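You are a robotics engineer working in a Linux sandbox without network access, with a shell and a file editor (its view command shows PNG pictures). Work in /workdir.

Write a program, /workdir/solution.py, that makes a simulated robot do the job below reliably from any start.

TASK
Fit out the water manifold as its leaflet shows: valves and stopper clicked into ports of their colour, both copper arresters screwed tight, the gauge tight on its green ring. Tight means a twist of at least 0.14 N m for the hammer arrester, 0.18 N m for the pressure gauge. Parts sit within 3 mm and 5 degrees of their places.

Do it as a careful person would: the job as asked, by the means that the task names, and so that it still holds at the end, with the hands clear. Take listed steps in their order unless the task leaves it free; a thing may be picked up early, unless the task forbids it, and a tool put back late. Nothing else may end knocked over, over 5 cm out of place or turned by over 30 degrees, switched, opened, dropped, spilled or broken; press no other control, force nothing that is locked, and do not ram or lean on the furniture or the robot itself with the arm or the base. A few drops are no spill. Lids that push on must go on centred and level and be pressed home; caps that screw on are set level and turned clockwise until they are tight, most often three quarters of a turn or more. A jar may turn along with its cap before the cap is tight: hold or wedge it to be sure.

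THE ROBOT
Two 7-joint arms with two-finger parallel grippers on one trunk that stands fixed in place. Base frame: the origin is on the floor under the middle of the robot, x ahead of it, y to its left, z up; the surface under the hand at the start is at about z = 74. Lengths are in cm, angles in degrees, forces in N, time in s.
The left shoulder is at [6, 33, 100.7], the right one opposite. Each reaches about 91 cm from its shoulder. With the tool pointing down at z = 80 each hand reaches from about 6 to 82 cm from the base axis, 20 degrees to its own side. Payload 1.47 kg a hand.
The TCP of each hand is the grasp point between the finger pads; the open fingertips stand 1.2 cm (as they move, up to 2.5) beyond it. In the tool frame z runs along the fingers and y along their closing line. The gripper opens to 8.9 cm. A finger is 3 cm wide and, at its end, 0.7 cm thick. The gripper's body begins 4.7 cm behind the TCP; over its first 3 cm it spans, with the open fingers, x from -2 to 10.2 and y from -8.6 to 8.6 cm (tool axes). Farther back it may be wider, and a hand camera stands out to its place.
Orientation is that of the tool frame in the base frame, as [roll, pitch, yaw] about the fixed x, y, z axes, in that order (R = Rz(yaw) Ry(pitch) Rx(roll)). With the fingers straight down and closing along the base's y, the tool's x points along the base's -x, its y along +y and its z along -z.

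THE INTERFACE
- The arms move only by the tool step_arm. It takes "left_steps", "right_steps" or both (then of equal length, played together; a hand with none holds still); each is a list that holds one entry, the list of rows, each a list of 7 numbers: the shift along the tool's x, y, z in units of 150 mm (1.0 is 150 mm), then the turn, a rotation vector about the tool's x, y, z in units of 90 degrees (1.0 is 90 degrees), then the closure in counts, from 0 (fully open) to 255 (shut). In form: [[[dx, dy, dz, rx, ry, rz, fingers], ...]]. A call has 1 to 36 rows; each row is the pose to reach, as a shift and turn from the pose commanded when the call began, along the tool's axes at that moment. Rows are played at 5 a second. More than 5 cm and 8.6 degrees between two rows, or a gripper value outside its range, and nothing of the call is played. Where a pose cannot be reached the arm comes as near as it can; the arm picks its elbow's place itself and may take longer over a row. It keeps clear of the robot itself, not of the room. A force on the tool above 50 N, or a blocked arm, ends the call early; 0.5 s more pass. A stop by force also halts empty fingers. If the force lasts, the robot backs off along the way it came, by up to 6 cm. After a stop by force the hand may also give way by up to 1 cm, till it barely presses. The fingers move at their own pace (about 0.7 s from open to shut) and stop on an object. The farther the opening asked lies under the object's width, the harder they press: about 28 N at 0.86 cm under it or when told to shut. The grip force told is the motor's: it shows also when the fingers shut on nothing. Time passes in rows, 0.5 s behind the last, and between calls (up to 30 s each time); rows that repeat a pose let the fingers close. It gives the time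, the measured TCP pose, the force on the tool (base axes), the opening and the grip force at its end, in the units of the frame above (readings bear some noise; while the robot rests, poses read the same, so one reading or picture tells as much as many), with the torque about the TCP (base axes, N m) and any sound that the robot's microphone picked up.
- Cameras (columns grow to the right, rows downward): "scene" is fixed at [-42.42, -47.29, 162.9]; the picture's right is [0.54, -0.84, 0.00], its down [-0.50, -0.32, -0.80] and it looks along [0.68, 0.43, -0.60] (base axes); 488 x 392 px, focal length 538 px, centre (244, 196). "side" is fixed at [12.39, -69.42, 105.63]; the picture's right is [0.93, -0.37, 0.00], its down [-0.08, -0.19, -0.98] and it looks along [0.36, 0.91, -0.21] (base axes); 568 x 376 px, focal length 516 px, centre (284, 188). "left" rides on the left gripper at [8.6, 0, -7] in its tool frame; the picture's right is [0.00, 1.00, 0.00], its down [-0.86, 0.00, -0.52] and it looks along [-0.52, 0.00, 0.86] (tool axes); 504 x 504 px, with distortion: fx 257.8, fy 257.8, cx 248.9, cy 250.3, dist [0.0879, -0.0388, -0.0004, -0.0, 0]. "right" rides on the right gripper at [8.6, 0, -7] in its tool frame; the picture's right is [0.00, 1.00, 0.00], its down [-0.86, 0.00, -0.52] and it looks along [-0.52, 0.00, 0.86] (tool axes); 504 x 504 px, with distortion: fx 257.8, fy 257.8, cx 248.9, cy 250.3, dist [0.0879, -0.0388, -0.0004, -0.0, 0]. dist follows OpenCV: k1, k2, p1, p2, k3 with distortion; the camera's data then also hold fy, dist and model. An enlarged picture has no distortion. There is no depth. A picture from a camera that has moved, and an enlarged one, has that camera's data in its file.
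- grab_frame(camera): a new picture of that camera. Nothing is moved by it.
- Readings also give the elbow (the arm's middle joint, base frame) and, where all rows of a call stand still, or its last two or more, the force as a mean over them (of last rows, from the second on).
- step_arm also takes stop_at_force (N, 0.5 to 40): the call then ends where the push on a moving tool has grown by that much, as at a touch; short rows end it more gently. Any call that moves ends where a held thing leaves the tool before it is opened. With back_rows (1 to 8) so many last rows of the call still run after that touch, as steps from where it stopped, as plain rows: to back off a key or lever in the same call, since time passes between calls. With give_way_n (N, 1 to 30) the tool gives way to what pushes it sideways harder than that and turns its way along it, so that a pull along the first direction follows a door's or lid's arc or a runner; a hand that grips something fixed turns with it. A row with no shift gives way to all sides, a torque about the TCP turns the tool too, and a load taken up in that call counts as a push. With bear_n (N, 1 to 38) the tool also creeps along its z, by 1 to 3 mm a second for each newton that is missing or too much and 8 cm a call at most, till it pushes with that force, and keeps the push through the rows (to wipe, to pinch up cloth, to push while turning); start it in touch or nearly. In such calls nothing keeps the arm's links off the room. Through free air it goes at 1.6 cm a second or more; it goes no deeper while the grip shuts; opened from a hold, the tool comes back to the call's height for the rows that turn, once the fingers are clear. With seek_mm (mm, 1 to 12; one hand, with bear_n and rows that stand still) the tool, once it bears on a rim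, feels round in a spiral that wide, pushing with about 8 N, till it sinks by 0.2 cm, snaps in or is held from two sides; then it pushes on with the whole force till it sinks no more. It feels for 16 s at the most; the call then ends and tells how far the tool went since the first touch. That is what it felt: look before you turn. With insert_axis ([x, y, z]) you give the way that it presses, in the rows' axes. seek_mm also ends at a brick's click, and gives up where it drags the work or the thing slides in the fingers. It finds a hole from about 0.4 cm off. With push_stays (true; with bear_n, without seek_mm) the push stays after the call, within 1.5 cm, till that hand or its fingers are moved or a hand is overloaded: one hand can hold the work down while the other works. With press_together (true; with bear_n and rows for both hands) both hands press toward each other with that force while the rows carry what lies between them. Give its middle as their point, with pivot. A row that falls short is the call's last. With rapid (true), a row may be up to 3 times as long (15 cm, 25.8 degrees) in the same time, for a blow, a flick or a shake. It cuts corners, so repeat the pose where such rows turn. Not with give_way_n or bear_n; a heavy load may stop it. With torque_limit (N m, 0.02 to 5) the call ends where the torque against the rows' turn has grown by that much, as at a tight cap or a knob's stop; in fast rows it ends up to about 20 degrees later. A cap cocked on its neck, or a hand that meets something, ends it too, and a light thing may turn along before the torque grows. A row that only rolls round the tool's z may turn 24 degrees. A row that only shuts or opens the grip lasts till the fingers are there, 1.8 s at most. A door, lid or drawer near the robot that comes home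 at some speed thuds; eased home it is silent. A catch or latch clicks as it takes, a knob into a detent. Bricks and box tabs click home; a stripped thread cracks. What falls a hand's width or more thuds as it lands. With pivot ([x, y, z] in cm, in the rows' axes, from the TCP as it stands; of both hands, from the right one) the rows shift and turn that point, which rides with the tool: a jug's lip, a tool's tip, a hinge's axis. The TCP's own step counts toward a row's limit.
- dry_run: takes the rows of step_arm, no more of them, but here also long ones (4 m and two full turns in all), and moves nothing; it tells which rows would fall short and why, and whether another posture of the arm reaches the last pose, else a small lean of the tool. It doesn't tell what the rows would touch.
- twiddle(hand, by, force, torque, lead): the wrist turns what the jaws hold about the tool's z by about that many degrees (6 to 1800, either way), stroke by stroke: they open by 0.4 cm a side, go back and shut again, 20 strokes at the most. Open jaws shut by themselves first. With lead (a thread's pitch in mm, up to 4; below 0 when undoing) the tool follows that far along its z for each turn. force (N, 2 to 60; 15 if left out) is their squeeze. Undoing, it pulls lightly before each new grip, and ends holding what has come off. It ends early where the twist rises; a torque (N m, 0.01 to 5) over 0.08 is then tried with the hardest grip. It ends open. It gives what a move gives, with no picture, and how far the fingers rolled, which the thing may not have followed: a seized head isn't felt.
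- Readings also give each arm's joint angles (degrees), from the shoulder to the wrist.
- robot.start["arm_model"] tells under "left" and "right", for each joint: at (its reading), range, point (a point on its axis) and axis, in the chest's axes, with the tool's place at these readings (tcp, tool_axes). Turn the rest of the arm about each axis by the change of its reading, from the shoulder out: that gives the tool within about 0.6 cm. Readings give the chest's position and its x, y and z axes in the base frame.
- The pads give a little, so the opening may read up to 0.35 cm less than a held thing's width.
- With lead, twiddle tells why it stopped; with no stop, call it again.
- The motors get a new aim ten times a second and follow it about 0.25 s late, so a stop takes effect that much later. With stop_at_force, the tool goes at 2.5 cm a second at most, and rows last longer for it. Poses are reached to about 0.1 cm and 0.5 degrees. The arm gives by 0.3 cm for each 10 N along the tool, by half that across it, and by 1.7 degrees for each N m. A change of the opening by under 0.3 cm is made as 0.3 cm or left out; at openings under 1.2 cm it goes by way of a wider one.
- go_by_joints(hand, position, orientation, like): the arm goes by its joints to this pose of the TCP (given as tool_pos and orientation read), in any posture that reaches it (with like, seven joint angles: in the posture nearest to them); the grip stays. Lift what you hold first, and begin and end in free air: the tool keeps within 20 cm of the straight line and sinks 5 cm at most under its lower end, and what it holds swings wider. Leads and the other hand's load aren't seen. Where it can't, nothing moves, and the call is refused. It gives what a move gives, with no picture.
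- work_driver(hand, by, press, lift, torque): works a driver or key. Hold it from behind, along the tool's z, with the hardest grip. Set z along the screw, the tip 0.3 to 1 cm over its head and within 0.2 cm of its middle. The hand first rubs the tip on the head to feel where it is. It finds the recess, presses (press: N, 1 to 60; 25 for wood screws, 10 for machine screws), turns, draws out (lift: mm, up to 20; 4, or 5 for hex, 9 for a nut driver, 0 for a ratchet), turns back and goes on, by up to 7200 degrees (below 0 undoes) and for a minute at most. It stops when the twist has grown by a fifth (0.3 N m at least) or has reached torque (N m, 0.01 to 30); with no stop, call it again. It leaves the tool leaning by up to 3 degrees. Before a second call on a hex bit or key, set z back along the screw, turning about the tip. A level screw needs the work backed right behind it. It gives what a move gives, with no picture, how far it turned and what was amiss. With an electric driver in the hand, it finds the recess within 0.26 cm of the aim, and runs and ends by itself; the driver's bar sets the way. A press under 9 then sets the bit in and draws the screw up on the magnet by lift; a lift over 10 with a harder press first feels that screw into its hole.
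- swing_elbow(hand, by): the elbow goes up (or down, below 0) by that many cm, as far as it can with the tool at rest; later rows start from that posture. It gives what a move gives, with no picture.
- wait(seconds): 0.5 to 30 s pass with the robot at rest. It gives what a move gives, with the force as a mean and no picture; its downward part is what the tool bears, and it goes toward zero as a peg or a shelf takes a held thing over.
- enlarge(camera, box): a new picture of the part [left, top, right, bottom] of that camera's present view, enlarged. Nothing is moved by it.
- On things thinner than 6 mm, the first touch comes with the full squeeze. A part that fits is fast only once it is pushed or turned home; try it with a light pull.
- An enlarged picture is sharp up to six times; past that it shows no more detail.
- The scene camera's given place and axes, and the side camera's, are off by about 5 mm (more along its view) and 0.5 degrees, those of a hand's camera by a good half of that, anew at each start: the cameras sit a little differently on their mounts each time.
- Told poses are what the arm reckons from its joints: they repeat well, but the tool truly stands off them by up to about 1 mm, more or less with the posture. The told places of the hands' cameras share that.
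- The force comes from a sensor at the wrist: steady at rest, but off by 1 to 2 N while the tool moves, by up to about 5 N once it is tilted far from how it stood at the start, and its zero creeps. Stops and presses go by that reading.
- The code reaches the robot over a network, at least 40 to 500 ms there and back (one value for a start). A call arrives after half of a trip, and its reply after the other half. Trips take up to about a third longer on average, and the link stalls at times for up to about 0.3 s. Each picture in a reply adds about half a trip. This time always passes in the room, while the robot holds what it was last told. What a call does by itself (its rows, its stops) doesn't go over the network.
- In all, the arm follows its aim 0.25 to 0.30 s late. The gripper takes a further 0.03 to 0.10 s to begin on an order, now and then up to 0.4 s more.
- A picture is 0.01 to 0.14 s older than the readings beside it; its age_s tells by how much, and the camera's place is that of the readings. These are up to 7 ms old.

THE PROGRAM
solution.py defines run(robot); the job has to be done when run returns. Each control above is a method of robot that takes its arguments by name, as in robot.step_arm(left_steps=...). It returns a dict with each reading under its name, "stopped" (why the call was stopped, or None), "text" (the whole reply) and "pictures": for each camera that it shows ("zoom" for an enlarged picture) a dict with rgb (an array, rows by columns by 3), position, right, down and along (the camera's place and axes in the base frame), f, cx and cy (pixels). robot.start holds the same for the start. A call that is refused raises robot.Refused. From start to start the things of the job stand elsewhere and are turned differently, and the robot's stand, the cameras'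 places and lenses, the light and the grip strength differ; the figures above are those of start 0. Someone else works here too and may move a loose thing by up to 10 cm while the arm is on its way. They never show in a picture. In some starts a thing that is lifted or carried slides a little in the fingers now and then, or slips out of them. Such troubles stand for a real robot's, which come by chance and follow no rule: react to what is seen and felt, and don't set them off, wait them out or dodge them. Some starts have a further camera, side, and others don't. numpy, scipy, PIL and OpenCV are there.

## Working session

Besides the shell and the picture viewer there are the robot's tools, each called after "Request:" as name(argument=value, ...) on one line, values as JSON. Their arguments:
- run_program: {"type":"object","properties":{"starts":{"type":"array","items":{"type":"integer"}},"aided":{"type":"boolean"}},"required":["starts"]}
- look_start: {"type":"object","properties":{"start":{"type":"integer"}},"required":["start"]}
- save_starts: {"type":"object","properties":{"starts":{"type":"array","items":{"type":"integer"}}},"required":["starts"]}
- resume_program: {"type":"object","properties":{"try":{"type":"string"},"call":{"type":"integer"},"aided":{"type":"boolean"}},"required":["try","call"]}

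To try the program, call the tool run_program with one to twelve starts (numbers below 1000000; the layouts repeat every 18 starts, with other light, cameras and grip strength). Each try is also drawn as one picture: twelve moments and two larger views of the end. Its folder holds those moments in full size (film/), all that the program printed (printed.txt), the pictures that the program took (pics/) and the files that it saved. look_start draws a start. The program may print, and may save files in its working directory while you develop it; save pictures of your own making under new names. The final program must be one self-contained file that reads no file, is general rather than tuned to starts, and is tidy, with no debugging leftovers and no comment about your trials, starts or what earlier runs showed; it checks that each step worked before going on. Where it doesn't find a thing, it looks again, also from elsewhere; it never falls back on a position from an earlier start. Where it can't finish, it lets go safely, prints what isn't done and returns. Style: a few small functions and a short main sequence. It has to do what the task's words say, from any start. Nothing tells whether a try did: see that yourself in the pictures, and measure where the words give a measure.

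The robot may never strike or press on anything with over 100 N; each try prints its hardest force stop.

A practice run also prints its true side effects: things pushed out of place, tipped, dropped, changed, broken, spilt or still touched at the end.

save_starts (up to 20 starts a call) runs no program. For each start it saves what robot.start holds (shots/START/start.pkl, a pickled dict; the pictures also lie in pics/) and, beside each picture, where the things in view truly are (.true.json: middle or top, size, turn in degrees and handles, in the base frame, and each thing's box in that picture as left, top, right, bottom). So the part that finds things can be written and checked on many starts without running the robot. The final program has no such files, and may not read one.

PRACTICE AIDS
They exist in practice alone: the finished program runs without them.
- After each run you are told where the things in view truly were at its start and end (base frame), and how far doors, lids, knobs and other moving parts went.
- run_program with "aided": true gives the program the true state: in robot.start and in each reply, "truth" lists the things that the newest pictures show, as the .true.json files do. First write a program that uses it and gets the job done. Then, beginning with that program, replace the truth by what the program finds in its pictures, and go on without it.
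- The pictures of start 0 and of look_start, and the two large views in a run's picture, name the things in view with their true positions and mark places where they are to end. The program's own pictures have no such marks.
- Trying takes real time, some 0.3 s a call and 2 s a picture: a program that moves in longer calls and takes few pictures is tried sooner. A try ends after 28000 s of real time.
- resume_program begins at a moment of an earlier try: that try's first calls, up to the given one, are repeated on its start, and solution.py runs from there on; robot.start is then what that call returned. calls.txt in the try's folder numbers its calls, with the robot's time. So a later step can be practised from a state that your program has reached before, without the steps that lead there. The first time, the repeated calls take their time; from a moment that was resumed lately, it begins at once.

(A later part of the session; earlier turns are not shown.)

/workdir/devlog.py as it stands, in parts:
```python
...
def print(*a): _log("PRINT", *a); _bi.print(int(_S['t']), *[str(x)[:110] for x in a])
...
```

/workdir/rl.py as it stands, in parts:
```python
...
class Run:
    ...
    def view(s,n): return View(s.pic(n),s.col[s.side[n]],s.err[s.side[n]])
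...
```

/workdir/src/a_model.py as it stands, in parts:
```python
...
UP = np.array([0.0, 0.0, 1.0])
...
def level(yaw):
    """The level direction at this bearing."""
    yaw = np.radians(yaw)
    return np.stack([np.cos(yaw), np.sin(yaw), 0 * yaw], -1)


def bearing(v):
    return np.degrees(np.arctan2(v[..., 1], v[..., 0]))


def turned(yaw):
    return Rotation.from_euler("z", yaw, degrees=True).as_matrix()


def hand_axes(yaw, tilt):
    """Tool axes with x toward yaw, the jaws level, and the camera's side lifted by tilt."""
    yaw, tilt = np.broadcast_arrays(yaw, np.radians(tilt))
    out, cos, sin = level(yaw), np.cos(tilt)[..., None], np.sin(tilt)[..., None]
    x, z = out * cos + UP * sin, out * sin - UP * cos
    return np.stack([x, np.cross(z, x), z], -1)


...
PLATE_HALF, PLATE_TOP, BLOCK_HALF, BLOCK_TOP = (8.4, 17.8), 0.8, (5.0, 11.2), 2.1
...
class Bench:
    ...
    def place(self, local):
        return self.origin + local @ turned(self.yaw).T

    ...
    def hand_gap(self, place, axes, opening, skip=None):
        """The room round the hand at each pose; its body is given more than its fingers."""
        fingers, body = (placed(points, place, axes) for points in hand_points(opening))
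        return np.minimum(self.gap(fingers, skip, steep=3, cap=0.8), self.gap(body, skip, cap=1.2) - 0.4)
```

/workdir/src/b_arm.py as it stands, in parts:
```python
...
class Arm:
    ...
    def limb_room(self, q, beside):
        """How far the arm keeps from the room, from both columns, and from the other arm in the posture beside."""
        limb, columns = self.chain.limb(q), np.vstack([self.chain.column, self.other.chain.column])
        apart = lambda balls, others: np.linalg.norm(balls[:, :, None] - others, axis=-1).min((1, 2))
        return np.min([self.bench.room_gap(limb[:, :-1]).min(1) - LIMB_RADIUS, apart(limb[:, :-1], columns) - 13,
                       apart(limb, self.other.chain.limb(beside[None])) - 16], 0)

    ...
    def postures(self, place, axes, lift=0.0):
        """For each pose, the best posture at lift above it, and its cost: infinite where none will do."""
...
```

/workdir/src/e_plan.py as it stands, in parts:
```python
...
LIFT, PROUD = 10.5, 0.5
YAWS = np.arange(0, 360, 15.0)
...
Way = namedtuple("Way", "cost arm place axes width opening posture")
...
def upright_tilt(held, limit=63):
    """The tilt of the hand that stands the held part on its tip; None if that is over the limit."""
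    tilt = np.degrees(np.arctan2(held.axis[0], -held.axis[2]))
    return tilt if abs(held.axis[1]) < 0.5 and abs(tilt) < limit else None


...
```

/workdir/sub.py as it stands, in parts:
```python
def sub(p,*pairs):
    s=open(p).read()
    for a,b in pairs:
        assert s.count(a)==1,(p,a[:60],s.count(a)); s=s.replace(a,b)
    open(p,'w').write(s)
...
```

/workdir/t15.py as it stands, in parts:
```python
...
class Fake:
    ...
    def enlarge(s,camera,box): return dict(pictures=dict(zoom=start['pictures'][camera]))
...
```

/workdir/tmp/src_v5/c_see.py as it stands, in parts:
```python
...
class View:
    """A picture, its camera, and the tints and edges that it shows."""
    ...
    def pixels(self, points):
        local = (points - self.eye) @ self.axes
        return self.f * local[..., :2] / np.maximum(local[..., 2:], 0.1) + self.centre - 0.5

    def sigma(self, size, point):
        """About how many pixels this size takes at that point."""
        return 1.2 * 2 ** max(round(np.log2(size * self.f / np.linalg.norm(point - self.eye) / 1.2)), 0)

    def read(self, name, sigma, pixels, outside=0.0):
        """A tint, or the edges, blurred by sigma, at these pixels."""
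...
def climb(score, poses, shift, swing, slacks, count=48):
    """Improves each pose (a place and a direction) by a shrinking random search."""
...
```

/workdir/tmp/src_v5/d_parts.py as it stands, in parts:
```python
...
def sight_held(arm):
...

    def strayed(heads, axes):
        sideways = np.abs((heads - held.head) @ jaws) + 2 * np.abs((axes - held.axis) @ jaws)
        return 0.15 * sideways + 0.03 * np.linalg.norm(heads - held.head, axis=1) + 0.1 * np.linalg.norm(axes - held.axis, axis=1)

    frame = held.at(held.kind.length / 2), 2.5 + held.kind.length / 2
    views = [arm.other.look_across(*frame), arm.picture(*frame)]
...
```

```bash
cd /workdir; cat src/c_see.py; sed -n '1,/^def sight_again/p' src/d_parts.py; awk 'length>120' src/*.py | wc -l; awk 'length>130' src/*.py | wc -l
```

```text
# ---------------------------------------------------------------- pictures

TINTS = {"red": (0.97, 0.06), "blue": (-0.45, 0.67), "green": (-0.68, -0.31), "brass": (0.15, -0.75),
         "copper": (0.38, -0.32), "wood": (0.09, -0.15), "pale": (-0.04, 0.075)}


def blur(image, sigma):
    return cv2.GaussianBlur(image, (0, 0), sigma)


def chroma(rgb):
    """Red and blue against green, as logarithms: these hardly change with shade."""
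    log = np.log(blur(rgb.astype(np.float32), 1.2) + 4)
    return log[..., ::2] - log[..., 1:2]


def balanced(rgb, bench_colour):
    """Each pixel's colour and lightness against those of the bench nearby, and whether it is bright enough to tell."""
    colour, bright = chroma(rgb) - np.float32(bench_colour), np.clip(rgb.max(2) / np.float32(20) - 1, 0, 1)
    light = np.log(blur(rgb.mean(2, np.float32), 1.2) + 4)
    looks = np.dstack([colour, light - float(np.percentile(light, 90))])
    benchlike = (bright * np.exp(-(colour ** 2).sum(2) / 0.01))[..., None]
    wide = lambda image: cv2.resize(blur(image[::8, ::8], 10), rgb.shape[1::-1]).reshape(image.shape)
    looks -= wide(looks * benchlike) / (wide(benchlike) + 0.08)
    return looks[..., :2], looks[..., 2], bright


def stands_out(image):
    """How far each pixel lies over the median of those round it."""
    small = np.clip(128.5 + 20 * image[::8, ::8], 0, 255).astype(np.uint8)
    return image - (cv2.resize(cv2.medianBlur(small, 31), image.shape[::-1]) - np.float32(128)) / 20


def tint_map(tint, colour, light, bright):
    """How much each pixel shows this tint. Pale is what is cooler than the bench, no darker, and unlike its surroundings."""
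    a, b = TINTS[tint]
    size = float(np.hypot(a, b))
    along, across = np.moveaxis(colour @ np.float32([[a, -b], [b, a]]) / size ** 2, 2, 0)
    if tint == "pale":
        tests = [3 * along - 0.9, 5 - along, 1.3 + 5 * light, 3 * stands_out(along + 2 * light) - 0.5]
    else:
        tests = [4 * along - 1.3, 6 - 2 * along]
    return bright * np.clip(tests, 0, 1).prod(0) * np.exp(-(across / (0.35 * np.maximum(along, 0.1) + 0.03 / size)) ** 2)


def edge_map(rgb):
    """Thin edges, each with its normal as a vector of twice the angle."""
    log = blur(np.log(rgb.astype(np.float32) + 25), 1.4)
    across, down = (cv2.Sobel(log, cv2.CV_32F, *order) * 1000 for order in ((1, 0), (0, 1)))
    noise = max(np.median(np.hypot(across, down).max(2)), 22)
    thin = cv2.Canny(across.astype(np.int16), down.astype(np.int16), 2 * noise, 3.2 * noise, L2gradient=True) > 0
    normal = np.dstack([(across ** 2 - down ** 2).sum(2), 2 * (across * down).sum(2)])
    return thin[..., None] * normal / (np.linalg.norm(normal, axis=2, keepdims=True) + 1e-6)


class View:
    """A picture, its camera, and the tints and edges that it shows."""

    def __init__(self, picture, bench_colour=None, error=np.zeros(6)):
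        self.rgb, self.f, self.centre = picture["rgb"], picture["f"], np.array([picture["cx"], picture["cy"]])
        self.told = np.array(picture["position"]), np.column_stack([picture[k] for k in ("right", "down", "along")])
        self.correct(error)
        if bench_colour is None:
            bench_colour = np.median(chroma(self.rgb)[self.rgb.max(2) >= np.median(self.rgb.max(2))], axis=0)
        self.colours, self.edges, self.blurred = balanced(self.rgb, bench_colour), edge_map(self.rgb), {}

    def correct(self, error):
        """Shifts and turns the camera from its told place by the error of its mount."""
        place, axes = self.told
        self.eye, self.axes = place + axes @ error[:3], axes @ Rotation.from_rotvec(error[3:], degrees=True).as_matrix()

    def pixels(self, points):
        local = (points - self.eye) @ self.axes
        return self.f * local[..., :2] / np.maximum(local[..., 2:], 0.1) + self.centre - 0.5

    def sigma(self, size, point):
        """About how many pixels this size takes at that point."""
        return 1.2 * 2 ** max(round(np.log2(size * self.f / np.linalg.norm(point - self.eye) / 1.2)), 0)

    def read(self, name, sigma, pixels, outside=0.0):
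        """A tint, or the edges, blurred by sigma, at these pixels."""
        if (name, sigma) not in self.blurred:
            image = self.edges * np.float32(2.5 * sigma) if name == "edges" else tint_map(name, *self.colours)
            self.blurred[name, sigma] = blur(image, sigma)
        where = pixels.reshape(-1, pixels.shape[-2], 2).astype(np.float32)
        values = cv2.remap(self.blurred[name, sigma], where, None, cv2.INTER_LINEAR, borderValue=[outside] * 2)
        return values.reshape(pixels.shape[:-1] + values.shape[2:])

    def edge_match(self, pixels, runs, sigma):
        """How well edges at these pixels go along these runs, from -1 to 1."""
        x, y = np.moveaxis(runs, -1, 0)
        normal = self.read("edges", sigma, pixels)
        return np.clip((normal[..., 0] * (y * y - x * x) - normal[..., 1] * 2 * x * y) / (x * x + y * y + 1e-9), -1, 1)


def climb(score, poses, shift, swing, slacks, count=48):
    """Improves each pose (a place and a direction) by a shrinking random search."""
    rng, spread = np.random.default_rng(0), np.diag([shift] * 3 + [swing] * 3) ** 2 * np.ones((len(poses), 1, 1))
    for slack in slacks:
        steps = rng.normal(size=(len(poses), count, 6)) @ np.linalg.cholesky(spread + 1e-7 * np.eye(6)).transpose(0, 2, 1)
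        tries = poses[:, None] + steps
        tries[..., 3:] = unit(tries[..., 3:])
        order = np.argsort(-score(tries.reshape(-1, 6), slack).reshape(-1, count))
        steps = np.take_along_axis(tries - poses[:, None], order[:, :count // 6, None], 1)
        poses, spread = poses + steps.mean(1), 0.6 * spread + 0.4 * steps.transpose(0, 2, 1) @ steps / (count // 6)
    return np.hstack([poses[:, :3], unit(poses[:, 3:])])


# ---------------------------------------------------------------- finding the manifold and the block

def find_pattern(views, pattern, floor):
    """Where on the bench a pattern of tinted spots shows best: its place, its bearing and its score."""
    plane = grid(np.arange(5, 100, 0.5), np.arange(-60, 65, 0.5), [floor]).reshape(190, 250, 3)
    seen = {}
    for tint, spots in pattern.items():
        reads = [view.read(tint, view.sigma(0.4, plane[90, 140]), view.pixels(plane + spots[0, 2] * UP)) for view in views]
        seen[tint] = np.sqrt(np.sort(reads, 0)[-2:].mean(0))
    best = (None, 0, 0)
    for yaw in range(-180, 180, 2):
        score = np.mean([np.roll(seen[tint], np.round(-2 * spot[:2]).astype(int), (0, 1))
                         for tint, spots in pattern.items() for spot in spots @ turned(yaw).T], 0)
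        if score.max() > best[2]:
            best = plane.reshape(-1, 3)[score.argmax()], yaw, score.max()
    return best


def find_manifold(views, bench):
    """Sets the bench's frame roughly from the pipes and studs. Returns whether they were seen."""
    origin, yaw, score = find_pattern(views, {**PIPES, "brass": STUDS + 0.3 * UP}, BENCH_Z)
    if score > 0.6:
        bench.origin, bench.yaw = origin, yaw
    return score > 0.6


def find_block(views, bench):
    """Finds the wooden block by its colour, and then exactly by the edges of its top."""
    (x, y), along = BLOCK_HALF, np.linspace(-0.95, 0.95, 24)
    spots = grid((0.7 - x, x - 0.7), np.linspace(0.7 - y, y - 0.7, 5), [BLOCK_TOP])
    place, yaw, score = find_pattern(views, {"wood": spots}, bench.origin[2])
    points = np.vstack([grid((-x, x), y * along, [0]), grid(x * along[::2], (-y, y), [0])])
    runs = np.repeat([[0, 0.01, 0], [0.01, 0, 0]], [48, 24], 0)

    def outline(poses, slack):
        total, axes = -50 * np.abs(poses[:, 2] - bench.origin[2] - BLOCK_TOP) ** 2 - poses[:, 5] ** 2, turned(bearing(poses[:, 3:]))
        for view in sorted(views, key=lambda view: np.linalg.norm(view.eye - place))[:8]:
            pixels = view.pixels(placed(points, poses[:, :3], axes))
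            ahead = view.pixels(placed(points + runs, poses[:, :3], axes))
            total = total + view.edge_match(pixels, ahead - pixels, view.sigma(slack, place)).mean(1)
        return total

    if score > 0.6:
        pose = climb(outline, np.r_[place + BLOCK_TOP * UP, level(yaw)][None], 0.3, 0.03, np.geomspace(0.3, 0.05, 16))[0]
        bench.block = [Solid(pose[:3], bearing(pose[3:]), BLOCK_HALF, 0)]


def sight_port(view, top, window):
    """The pixel at which the top of the port near there shows, and how clear it is."""
    points, runs = (np.vstack(v) for v in zip(circle(PORT_RADIUS, 0, 40), circle(BORE_RADIUS, 0, 24)))
    pixels = view.pixels(top + points)
    shifts = grid(*[np.linspace(-1, 1, 21) * window * view.f / np.linalg.norm(top - view.eye)] * 2)
    score = view.edge_match(pixels + shifts[:, None], view.pixels(top + points + 0.01 * runs) - pixels, 1.2).mean(1)
    return view.pixels(top) + shifts[score.argmax()], score.max()


def calibrate(views, bench):
    """Fits the manifold's frame, and the mounting error of each arm's camera, to the ports in that arm's views."""
    def apply(x):
        bench.origin[:2], bench.yaw = x[:2], x[2]
        for arm, error in zip(views, x[3:].reshape(-1, 6)):
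            arm.eye_error = error
            for view in views[arm]:
                view.correct(error)
        return bench.place(PORTS * [1, 1, 0] + PORT_TOP * UP)

    def misses(x):
        tops = apply(x)
        return np.concatenate([(view.pixels(tops[k]) - pixel) * 30 / view.f for view, k, pixel in sightings] + [0.05 * x[3:]])

    x = np.r_[bench.origin[:2], bench.yaw, np.zeros(6 * len(views))]
    for window in (1.0, 0.5, 0.2):
        found = [(view, k, *sight_port(view, top, window))
                 for k, top in enumerate(apply(x)) for group in views.values() for view in group]
        sightings = [(view, k, pixel) for view, k, pixel, score in found if score > 0.3]
        x = least_squares(misses, x, loss="cauchy", f_scale=window / 4).x
    if (np.abs(misses(x)[:2 * len(sightings)]).reshape(-1, 2).max(1) < 0.15).sum() < len(found) / 2:
        raise Trouble("the manifold's ports were not seen clearly")


def bench_colour(views, bench):
    """The colour of the bare bench round the manifold as these views show it."""
    spots = bench.place(np.vstack([grid((-10.5, 10.5), range(-20, 21, 4), [0]), grid(range(-8, 9, 4), (-20, 20), [0])]))
    samples = []
    for view in views:
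        pixels = view.pixels(spots)
        columns, rows = pixels[((pixels > 0) & (pixels < view.rgb.shape[1::-1])).all(1)].astype(int).T
        samples.append(chroma(view.rgb)[rows, columns])
    return np.median(np.vstack(samples), 0)


# ---------------------------------------------------------------- finding the parts

def in_sight(kind, points, toward):
    """Which of these points of a part no other bit of it hides from that direction."""
    probes = points[:, None] + np.arange(0.12, 8, 0.1)[:, None] * toward
    radial, height = np.hypot(probes[..., 0], probes[..., 1]), probes[..., 2]
    hidden = [(radial < radius - 0.04) & (radial > kind.bore + 0.04 * np.sign(kind.bore) - 1e-9)
              & (height > low + 0.01) & (height < top - 0.01) for radius, low, top, _ in kind.cylinders]
    return ~np.any(hidden, (0, 2))


def outlines(kind):
    """Points on a part's edges and faces, with their weights for each angle of view (in 5 degree steps from +z to +x)."""
    edges, faces = [], []
    for radius, low, top, tint in kind.cylinders:
        heights = np.linspace(low, top, 2 * int(np.ceil((top - low) / 0.4)) + 1)[1::2]
        edges += [(grid([0], (-radius, radius), heights), np.tile(UP, (2 * len(heights), 1)))]
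        for end, out in ((low, -UP), (top, UP)):
            if radius >= max([r for r, a, b, _ in kind.cylinders if end in (a, b)]):
                edges += [circle(r, end, int(12 * r)) for r in (radius, kind.bore) if r]
                faces += [(circle((max(kind.bore, 0.5 * radius) + radius) / 2, end, 6)[0], np.tile(out, (6, 1)), tint)]
        faces += [(rim, unit(rim * [1, 1, 0]), tint) for rim in (circle(radius, h, 6)[0] for h in heights[::2])]
    points, runs = (np.vstack(v) for v in zip(*edges))
    spots, normals = (np.vstack([face[k] for face in faces if face[2]]) for k in (0, 1))
    tints = np.concatenate([[tint] * len(spot) for spot, _, tint in faces if tint])
    towards = hand_axes(0, np.arange(180, -1, -5))[..., 2]
    edge_weights = np.array([in_sight(kind, points, t) * np.linalg.norm(np.cross(runs, t), axis=1) for t in towards])
    face_weights = np.array([in_sight(kind, spots, t) * np.maximum(normals @ t, 0) for t in towards])
    shares = lambda weights: weights / weights.sum(1, keepdims=True)
    return points - kind.middle * UP, runs, shares(edge_weights), spots - kind.middle * UP, tints, shares(face_weights)


def match(kind, heads, axes, views, slack):
    """How well a part of this kind at each of these poses explains the views, give or take slack."""
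    kind.outlines = kind.outlines or outlines(kind)
    points, runs, edge_weights, spots, tints, face_weights = kind.outlines
    total = 0
    for view in views:
        sigma = view.sigma(slack, heads[0])
        toward = unit(view.eye - heads)
        side = unit(np.cross(axes, toward) + 1e-9)
        frame = np.stack([np.cross(side, axes), side, axes], -1)
        angle = np.round(np.degrees(np.arccos(np.clip((axes * toward).sum(1), -1, 1))) / 5).astype(int)
        pixels = view.pixels(placed(points, heads, frame))
        along = view.pixels(placed(points + 0.01 * runs, heads, frame)) - pixels
        edge = (view.edge_match(pixels, along, sigma) * edge_weights[angle]).sum(1)
        pixels, weights = view.pixels(placed(spots, heads, frame)), face_weights[angle]
        colour = sum((view.read(t, sigma, pixels[:, tints == t]) * weights[:, tints == t]).sum(1) for t in set(tints))
        total = total + np.sqrt(np.maximum(edge + 0.1, 0) / 1.1 * colour)
    return total / len(views)


def underside(kind, heads, axes, up=UP):
    """The height of the part's lowest point, along that direction."""
    rise = axes @ up
    lean = np.sqrt(np.maximum(1 - rise ** 2, 0))
    return heads @ up + np.min([(h - kind.middle) * rise - r * lean for r, low, top, _ in kind.cylinders for h in (low, top)], 0)


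def best_fit(kind, poses, views, penalty):
    """The best matching part near any of these poses."""
    score = lambda p, slack: match(kind, p[:, :3], p[:, 3:], views, slack) - penalty(p[:, :3], p[:, 3:])
    poses = climb(score, poses, 0.3, 0.2, np.geomspace(0.2, 0.07, 8))
    poses = climb(score, poses[np.argsort(-score(poses, 0.07))[:2]], 0.12, 0.08, np.geomspace(0.08, 0.04, 12))
    scores = score(poses, 0.06)
    head, axis = poses[scores.argmax()].reshape(2, 3)
    return Part(kind, head, -axis if kind is RING and axis[2] < 0 else axis, scores.max())


def guesses(kind, views, spot, floor):
    """For each way that a part can stand or lie, the best of many poses with its head near the spot."""
    rng, poses = np.random.default_rng(0), []
    for tilt, count in ((0, 60), (50, 200), (78, 300), (90, 300), (120, 150), (180, 60)):
        axes = -hand_axes(rng.uniform(0, 360, count), tilt)[..., 2]
        slide = rng.normal(size=(count, 1)) * (kind.length - kind.middle) / 3
        heads = spot + rng.normal(size=(count, 3)) * [0.25, 0.25, 0.5] + axes * slide
        heads[:, 2] += np.maximum(floor - underside(kind, heads, axes), 0)
        scores = match(kind, heads, axes, views, 0.25)
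        poses += [np.r_[heads[scores.argmax()], axes[scores.argmax()]]] * int(scores.max() > 0.4)
    return np.array(poses)


def blobs(kind, view, sigma, points):
    """How much the view shows a spot of the part's tints, above all its head's, at these points."""
    pixels = view.pixels(points)
    spot = lambda tint: np.maximum(view.read(tint, sigma, pixels) - 0.7 * view.read(tint, 4 * sigma, pixels), 0)
    tip = kind.stack[0][2]
    return spot(kind.tint) + 0.4 * spot(tip) * (tip != kind.tint)


def search(kind, views, bench, centre, radius, thorough):
    """The loose parts of this kind that the views show round the centre."""
    floor, span = bench.origin[2], np.arange(-radius, radius, 0.4)
    heights = np.arange(min(kind.radius, kind.length - kind.middle), 7, 0.4)
    cells = (grid(span, span, heights) + [*centre[:2], floor]).reshape(len(span) ** 2, -1, 3)
    sigma = views[0].sigma(0.45 * kind.radius, centre)
    tinted = np.mean([np.sqrt(blobs(kind, view, sigma, cells)) for view in views], 0) ** 2 - 0.005 * heights
    cells, tinted = cells[np.arange(len(cells)), tinted.argmax(1)], tinted.max(1)
    x, y, _ = bench.local(cells).T
    tinted[(x < FRONT_X - 1) | (y > WALL_Y) | (x > LEAFLET_X + 12)] = 0
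    clear = lambda place, reach: tinted * (np.linalg.norm((cells - place)[:, :2], axis=1) > reach)
    for part in bench.fitted:
        tinted = clear(part.head, 1.5)

    def unsupported(heads, axes):
        over = underside(kind, heads, axes) - floor
        over -= np.clip(over, 0, PLATE_TOP) * bench.on_plate(heads)
        tilt = np.degrees(np.arccos(np.clip(axes[:, 2:], -1, 1)))
        askew = np.minimum(np.abs(tilt - [0, kind.lean, 90, 180]).min(1), 10)
        return 0.3 * np.maximum(-over, 0) + 0.12 * np.clip(over, 0, 2 if kind.tint == "pale" and not thorough else 0.5) + 0.003 * askew

    known = [part for part in bench.loose if part.kind is kind and np.hypot(*(part.head - centre)[:2]) < radius]
    parts = [best_fit(kind, np.r_[part.head, part.axis][None], views, unsupported) for part in known]
    for _ in range(30 if thorough else 16):
        if tinted.max() < 0.25:
            break
        spot = cells[tinted.argmax()]
        poses, tinted = guesses(kind, views, spot, floor), clear(spot, 1.5 * kind.radius)
        part = best_fit(kind, poses, views, unsupported) if len(poses) else None
        if part and part.score > HINT:
            parts.append(part)
            for point in part.at(np.arange(0, kind.length, 0.5)):
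                tinted = clear(point, kind.radius)
    return [part for part in parts if part.score > HINT and bench.has_room_for(part.head)]


def take_stock(views, bench, centre, radius, thorough=False):
    """Renews the list of loose parts from views that show the bench to this radius round the centre."""
    wanted = Counter(kind for kind, _ in LEAFLET) - Counter(part.kind for part in bench.fitted)
    seen = [part for kind in wanted for part in search(kind, views, bench, centre, radius, thorough)]
    for view in views:
        view.blurred.clear()
    known = [part for part in bench.loose if np.hypot(*(part.head - centre)[:2]) > radius - 3.5]
    bench.loose = []
    for part in sorted(seen + known, key=lambda part: -part.score - 0.2 * (part.kind is GAUGE) - 0.08 * (part in seen)):
        if not any(part.crowds(other) or other.crowds(part) for other in bench.loose + bench.fitted):
            bench.loose.append(part)


def sight_again(arm, part):
31
4
```

```bash
cd /workdir; awk 'length>120 {print FILENAME":"FNR":"length": "$0}' src/*.py | cut -c1-175; python - <<'E'
import ast,re,glob
s=''.join(open(f).read() for f in sorted(glob.glob('src/[a-z]_*.py')))
names=set(re.findall(r'def (\w+)',s))|set(re.findall(r'\b([A-Z][A-Z_]{2,})\b',s))
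print([n for n in names if len(re.findall(r'\b'+n+r'\b',s))<2])
E
```

```text
src/a_model.py:133:123: GAUGE = Kind("gauge", [(1.25, 1.25, "brass"), (0.6, 2.35, "brass"), (2.17, 4.4, "pale")], hold=3.4, entry=0.75, twist=0.18)
src/b_arm.py:60:123:             balls += [elbow + side * axes[:, 3] / 2, wrist + side * axes[:, 5], (2 * wrist + bend) / 3 + side * axes[:, 5]]
src/b_arm.py:134:121:         """The tool's way between postures; infinite where it sags or has less room than margin asks for at its place."""
src/b_arm.py:149:121:         margin = lambda tcp: np.minimum((room + 0.15 * np.linalg.norm(tcp[..., None, :] - places, axis=-1)).min(-1), 3.5)
src/b_arm.py:166:130:             reply = self.robot.go_by_joints(hand=self.side, position=place.tolist(), orientation=angles.tolist(), like=q.tolist())
src/b_arm.py:214:130:         """Pushes down harder and harder, up to that force or a click. Side forces and side drift, which jam a part, are eased."""
src/b_arm.py:222:124:         """Turns the hand clockwise degree by degree, up to this twist over slack. Returns the most that it held at rest."""
src/b_arm.py:247:121:         return View(self.robot.enlarge(camera=self.side, box=box)["pictures"]["zoom"], self.bench_colour, self.eye_error)
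src/b_arm.py:250:125:         """Postures that show the target about this row of the picture: their costs, lines of sight and turns of the hand."""
src/b_arm.py:286:126:         to_finger = (holder.width / 2 + 0.4 + points[:, 1] * np.sign(sight[:, 1:2])) / np.maximum(np.abs(sight[:, 1:2]), 0.01)
src/c_see.py:37:125:     """How much each pixel shows this tint. Pale is what is cooler than the bench, no darker, and unlike its surroundings."""
src/c_see.py:45:121:     return bright * np.clip(tests, 0, 1).prod(0) * np.exp(-(across / (0.35 * np.maximum(along, 0.1) + 0.03 / size)) ** 2)
src/c_see.py:102:122:         steps = rng.normal(size=(len(poses), count, 6)) @ np.linalg.cholesky(spread + 1e-7 * np.eye(6)).transpose(0, 2, 1)
src/c_see.py:118:123:         reads = [view.read(tint, view.sigma(0.4, plane[90, 140]), view.pixels(plane + spots[0, 2] * UP)) for view in views]
src/c_see.py:146:132:         total, axes = -50 * np.abs(poses[:, 2] - bench.origin[2] - BLOCK_TOP) ** 2 - poses[:, 5] ** 2, turned(bearing(poses[:, 3:]))
src/c_see.py:154:121:         pose = climb(outline, np.r_[place + BLOCK_TOP * UP, level(yaw)][None], 0.3, 0.03, np.geomspace(0.3, 0.05, 16))[0]
src/c_see.py:179:126:         return np.concatenate([(view.pixels(tops[k]) - pixel) * 30 / view.f for view, k, pixel in sightings] + [0.05 * x[3:]])
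src/d_parts.py:15:122:     """Points on a part's edges and faces, with their weights for each angle of view (in 5 degree steps from +z to +x)."""
src/d_parts.py:59:129:     return heads @ up + np.min([(h - kind.middle) * rise - r * lean for r, low, top, _ in kind.cylinders for h in (low, top)], 0)
src/d_parts.py:112:135:         return 0.3 * np.maximum(-over, 0) + 0.12 * np.clip(over, 0, 2 if kind.tint == "pale" and not thorough else 0.5) + 0.003 * askew
src/d_parts.py:144:139:     strayed = lambda heads, axes: 0.6 * np.maximum(np.linalg.norm(np.hstack([heads - part.head, 2 * (axes - part.axis)]), axis=1) - 0.3, 0)
src/d_parts.py:158:130:         return 0.15 * sideways + 0.03 * np.linalg.norm(heads - held.head, axis=1) + 0.1 * np.linalg.norm(axes - held.axis, axis=1)
src/e_plan.py:26:126:     opening, room = openings[room.argmax(0)], np.minimum(room.max(0), bench.hand_gap(place, axes[:, None], width, skip) + 0.1)
src/e_plan.py:29:125:         cost += 60 * (np.linalg.norm(place - failure.place, axis=2) < 2) * ((axes * failure.axes).sum((1, 2)) > 2.9)[:, None]
src/e_plan.py:70:122:         for (radius, low, top, _), skew in product([bit for bit in kind.cylinders if bit[0] > 1], np.arange(-30, 31, 10)):
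src/e_plan.py:96:146:         if way.cost < min(least, ways[0].cost + 150) and len(known) < 40 and way.width == 2 * part.kind.radius and upright_tilt(held) is not None:
src/e_plan.py:122:123:         tilt = np.degrees(np.arctan(held.axis[2] / held.axis[0]) if abs(held.axis[1]) < 0.5 else np.arcsin(arm.axes[2, 0]))
src/e_plan.py:138:129:         cost = cost + np.minimum(fitter.postures(place, after, LIFT)[1] + 300 * (arm.bench.hand_gap(place, after, 5) < 0.5), 300)
src/e_plan.py:152:128:                 going &= reached & np.roll(free, step) & (arm.limb_room(q, arm.other.home) > 0) & (np.abs(q - last).max(1) < 50)
src/e_plan.py:157:127:                 best, least = (Way(cost[k], arm, top, hand_axes(YAWS[k], tilt), width, width + 0.9, first[k]), arc[k]), cost[k]
src/f_run.py:81:122:     """A loose part of this kind, seen from close by; one on the manifold goes first. The search spreads out from near."""
['__post_init__', 'INTER_LINEAR', 'run', 'TCP']
```

```bash
cd /workdir; python - <<'E'
from sub import *
sub('src/a_model.py',('(2.17, 4.4, "pale")], hold=3.4','(2.17, 4.4, "pale")],\n             hold=3.4'))
sub('src/b_arm.py',
("""            balls += [elbow + side * axes[:, 3] / 2, wrist + side * axes[:, 5], (2 * wrist + bend) / 3 + side * axes[:, 5]]
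""","""            balls += [point + side * axes[:, 5] for point in (wrist, (2 * wrist + bend) / 3)]
            balls.append(elbow + side * axes[:, 3] / 2)
"""),
("The tool's way between postures; infinite where it sags or has less room than margin asks for at its place.","The tool's way between postures; infinite where it sags or has less room than margin asks for."),
("""        margin = lambda tcp: np.minimum((room + 0.15 * np.linalg.norm(tcp[..., None, :] - places, axis=-1)).min(-1), 3.5)
""","""
        def margin(tcp):
            return np.minimum((room + 0.15 * np.linalg.norm(tcp[..., None, :] - places, axis=-1)).min(-1), 3.5)

"""),
("orientation=angles.tolist(), like=q.tolist())","orientation=angles.tolist(),\n                                            like=q.tolist())"),
("Pushes down harder and harder, up to that force or a click. Side forces and side drift, which jam a part, are eased.","Pushes down harder and harder, up to that force or a click, easing the side forces that jam a part."),
("Turns the hand clockwise degree by degree, up to this twist over slack. Returns the most that it held at rest.","Turns clockwise degree by degree, up to this twist over slack. Returns the most that it held at rest."),
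("""        return View(self.robot.enlarge(camera=self.side, box=box)["pictures"]["zoom"], self.bench_colour, self.eye_error)
""","""        picture = self.robot.enlarge(camera=self.side, box=box)["pictures"]["zoom"]
        return View(picture, self.bench_colour, self.eye_error)
"""),
("Postures that show the target about this row of the picture: their costs, lines of sight and turns of the hand.","Postures that show the target about this row of the picture, their costs, lines of sight and yaws."),
("""        to_finger = (holder.width / 2 + 0.4 + points[:, 1] * np.sign(sight[:, 1:2])) / np.maximum(np.abs(sight[:, 1:2]), 0.01)
""","""        sideways = sight[:, 1:2]
        to_finger = (holder.width / 2 + 0.4 + points[:, 1] * np.sign(sideways)) / np.maximum(np.abs(sideways), 0.01)
"""))
sub('src/c_see.py',
("How much each pixel shows this tint. Pale is what is cooler than the bench, no darker, and unlike its surroundings.","How much each pixel shows this tint. Pale is what stands out as cooler than the bench and no darker."),
("""    return bright * np.clip(tests, 0, 1).prod(0) * np.exp(-(across / (0.35 * np.maximum(along, 0.1) + 0.03 / size)) ** 2)
""","""    off_hue = across / (0.35 * np.maximum(along, 0.1) + 0.03 / size)
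    return bright * np.clip(tests, 0, 1).prod(0) * np.exp(-off_hue ** 2)
"""),
("""        steps = rng.normal(size=(len(poses), count, 6)) @ np.linalg.cholesky(spread + 1e-7 * np.eye(6)).transpose(0, 2, 1)
        tries = poses[:, None] + steps
""","""        scale = np.linalg.cholesky(spread + 1e-7 * np.eye(6)).transpose(0, 2, 1)
        tries = poses[:, None] + rng.normal(size=(len(poses), count, 6)) @ scale
"""),
("""        reads = [view.read(tint, view.sigma(0.4, plane[90, 140]), view.pixels(plane + spots[0, 2] * UP)) for view in views]
""","""        raised = plane + spots[0, 2] * UP
        reads = [view.read(tint, view.sigma(0.4, plane[90, 140]), view.pixels(raised)) for view in views]
"""),
("""        total, axes = -50 * np.abs(poses[:, 2] - bench.origin[2] - BLOCK_TOP) ** 2 - poses[:, 5] ** 2, turned(bearing(poses[:, 3:]))
""","""        total = -50 * (poses[:, 2] - bench.origin[2] - BLOCK_TOP) ** 2 - poses[:, 5] ** 2
        axes = turned(bearing(poses[:, 3:]))
"""),
("""        pose = climb(outline, np.r_[place + BLOCK_TOP * UP, level(yaw)][None], 0.3, 0.03, np.geomspace(0.3, 0.05, 16))[0]
""","""        rough = np.r_[place + BLOCK_TOP * UP, level(yaw)]
        pose = climb(outline, rough[None], 0.3, 0.03, np.geomspace(0.3, 0.05, 16))[0]
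"""),
("""        return np.concatenate([(view.pixels(tops[k]) - pixel) * 30 / view.f for view, k, pixel in sightings] + [0.05 * x[3:]])
""","""        offsets = [(view.pixels(tops[k]) - pixel) * 30 / view.f for view, k, pixel in sightings]
        return np.concatenate(offsets + [0.05 * x[3:]])
"""))
sub('src/d_parts.py',
("Points on a part's edges and faces, with their weights for each angle of view (in 5 degree steps from +z to +x).","Points on a part's edges and faces, with their weights for each angle of view, in steps of 5 from +z."),
("""    return heads @ up + np.min([(h - kind.middle) * rise - r * lean for r, low, top, _ in kind.cylinders for h in (low, top)], 0)
""","""    rims = [(end - kind.middle) * rise - radius * lean for radius, *ends, _ in kind.cylinders for end in ends]
    return heads @ up + np.min(rims, 0)
"""),
("""        return 0.3 * np.maximum(-over, 0) + 0.12 * np.clip(over, 0, 2 if kind.tint == "pale" and not thorough else 0.5) + 0.003 * askew
""","""        afloat = np.clip(over, 0, 2 if kind.tint == "pale" and not thorough else 0.5)
        return 0.3 * np.maximum(-over, 0) + 0.12 * afloat + 0.003 * askew
"""),
("""    strayed = lambda heads, axes: 0.6 * np.maximum(np.linalg.norm(np.hstack([heads - part.head, 2 * (axes - part.axis)]), axis=1) - 0.3, 0)
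""","""    def strayed(heads, axes):
        change = np.hstack([heads - part.head, 2 * (axes - part.axis)])
        return 0.6 * np.maximum(np.linalg.norm(change, axis=1) - 0.3, 0)

"""),
("""        sideways = np.abs((heads - held.head) @ jaws) + 2 * np.abs((axes - held.axis) @ jaws)
        return 0.15 * sideways + 0.03 * np.linalg.norm(heads - held.head, axis=1) + 0.1 * np.linalg.norm(axes - held.axis, axis=1)
""","""        shift, swing = heads - held.head, axes - held.axis
        sideways = np.abs(shift @ jaws) + 2 * np.abs(swing @ jaws)
        return 0.15 * sideways + 0.03 * np.linalg.norm(shift, axis=1) + 0.1 * np.linalg.norm(swing, axis=1)
"""))
sub('src/e_plan.py',
("""    opening, room = openings[room.argmax(0)], np.minimum(room.max(0), bench.hand_gap(place, axes[:, None], width, skip) + 0.1)
""","""    opening = openings[room.argmax(0)]
    room = np.minimum(room.max(0), bench.hand_gap(place, axes[:, None], width, skip) + 0.1)
"""),
("""        cost += 60 * (np.linalg.norm(place - failure.place, axis=2) < 2) * ((axes * failure.axes).sum((1, 2)) > 2.9)[:, None]
""","""        alike = (axes * failure.axes).sum((1, 2)) > 2.9
        cost += 60 * alike[:, None] * (np.linalg.norm(place - failure.place, axis=2) < 2)
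"""),
("""        for (radius, low, top, _), skew in product([bit for bit in kind.cylinders if bit[0] > 1], np.arange(-30, 31, 10)):
""","""        collars = [cylinder for cylinder in kind.cylinders if cylinder[0] > 1]
        for (radius, low, top, _), skew in product(collars, np.arange(-30, 31, 10)):
"""),
("""        if way.cost < min(least, ways[0].cost + 150) and len(known) < 40 and way.width == 2 * part.kind.radius and upright_tilt(held) is not None:
            key = way.arm, round(upright_tilt(held) / 5), *np.round(held.head * 2)
""","""        if way.cost > min(least, ways[0].cost + 150) or len(known) >= 40:
            break
        if way.width == 2 * part.kind.radius and (tilt := upright_tilt(held)) is not None:
            key = way.arm, round(tilt / 5), *np.round(held.head * 2)
"""),
("""        tilt = np.degrees(np.arctan(held.axis[2] / held.axis[0]) if abs(held.axis[1]) < 0.5 else np.arcsin(arm.axes[2, 0]))
""","""        x, y, z = held.axis
        tilt = np.degrees(np.arctan(z / x) if abs(y) < 0.5 else np.arcsin(arm.axes[2, 0]))
"""),
("""        cost = cost + np.minimum(fitter.postures(place, after, LIFT)[1] + 300 * (arm.bench.hand_gap(place, after, 5) < 0.5), 300)
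""","""        cramped = arm.bench.hand_gap(place, after, 5) < 0.5
        cost = cost + np.minimum(fitter.postures(place, after, LIFT)[1] + 300 * cramped, 300)
"""),
("""                going &= reached & np.roll(free, step) & (arm.limb_room(q, arm.other.home) > 0) & (np.abs(q - last).max(1) < 50)
""","""                going &= reached & (np.abs(q - last).max(1) < 50)
                going &= np.roll(free, step) & (arm.limb_room(q, arm.other.home) > 0)
"""),
("""                best, least = (Way(cost[k], arm, top, hand_axes(YAWS[k], tilt), width, width + 0.9, first[k]), arc[k]), cost[k]
""","""                least = cost[k]
                best = Way(least, arm, top, hand_axes(YAWS[k], tilt), width, width + 0.9, first[k]), arc[k]
"""))
sub('src/f_run.py',("A loose part of this kind, seen from close by; one on the manifold goes first. The search spreads out from near.","A loose part of this kind, seen from close by; one on the manifold goes first. The search begins at near."))
E
awk 'length>120' src/*.py | wc -l; ./build.sh; python t15.py 11; python s5.py runs/027_start57 2>&1 | tail -3 | cut -c1-200; python s5.py 027_start57 2>&1 | tail -3 | cut -c1-200
```

```text
0
1510 solution.py
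585 END fitted 12 pics 66 cpu 34 real 27 MB 250
    s.name=name; s.lines=open(f'runs/{name}/log.txt').read().split('\n')
                         ~~~~^^^^^^^^^^^^^^^^^^^^^^^^
FileNotFoundError: [Errno 2] No such file or directory: 'runs/runs/027_start57/log.txt'
start57 10/10 tiles 27s ref12 found12 g0.76 s0.78 | extra 
```

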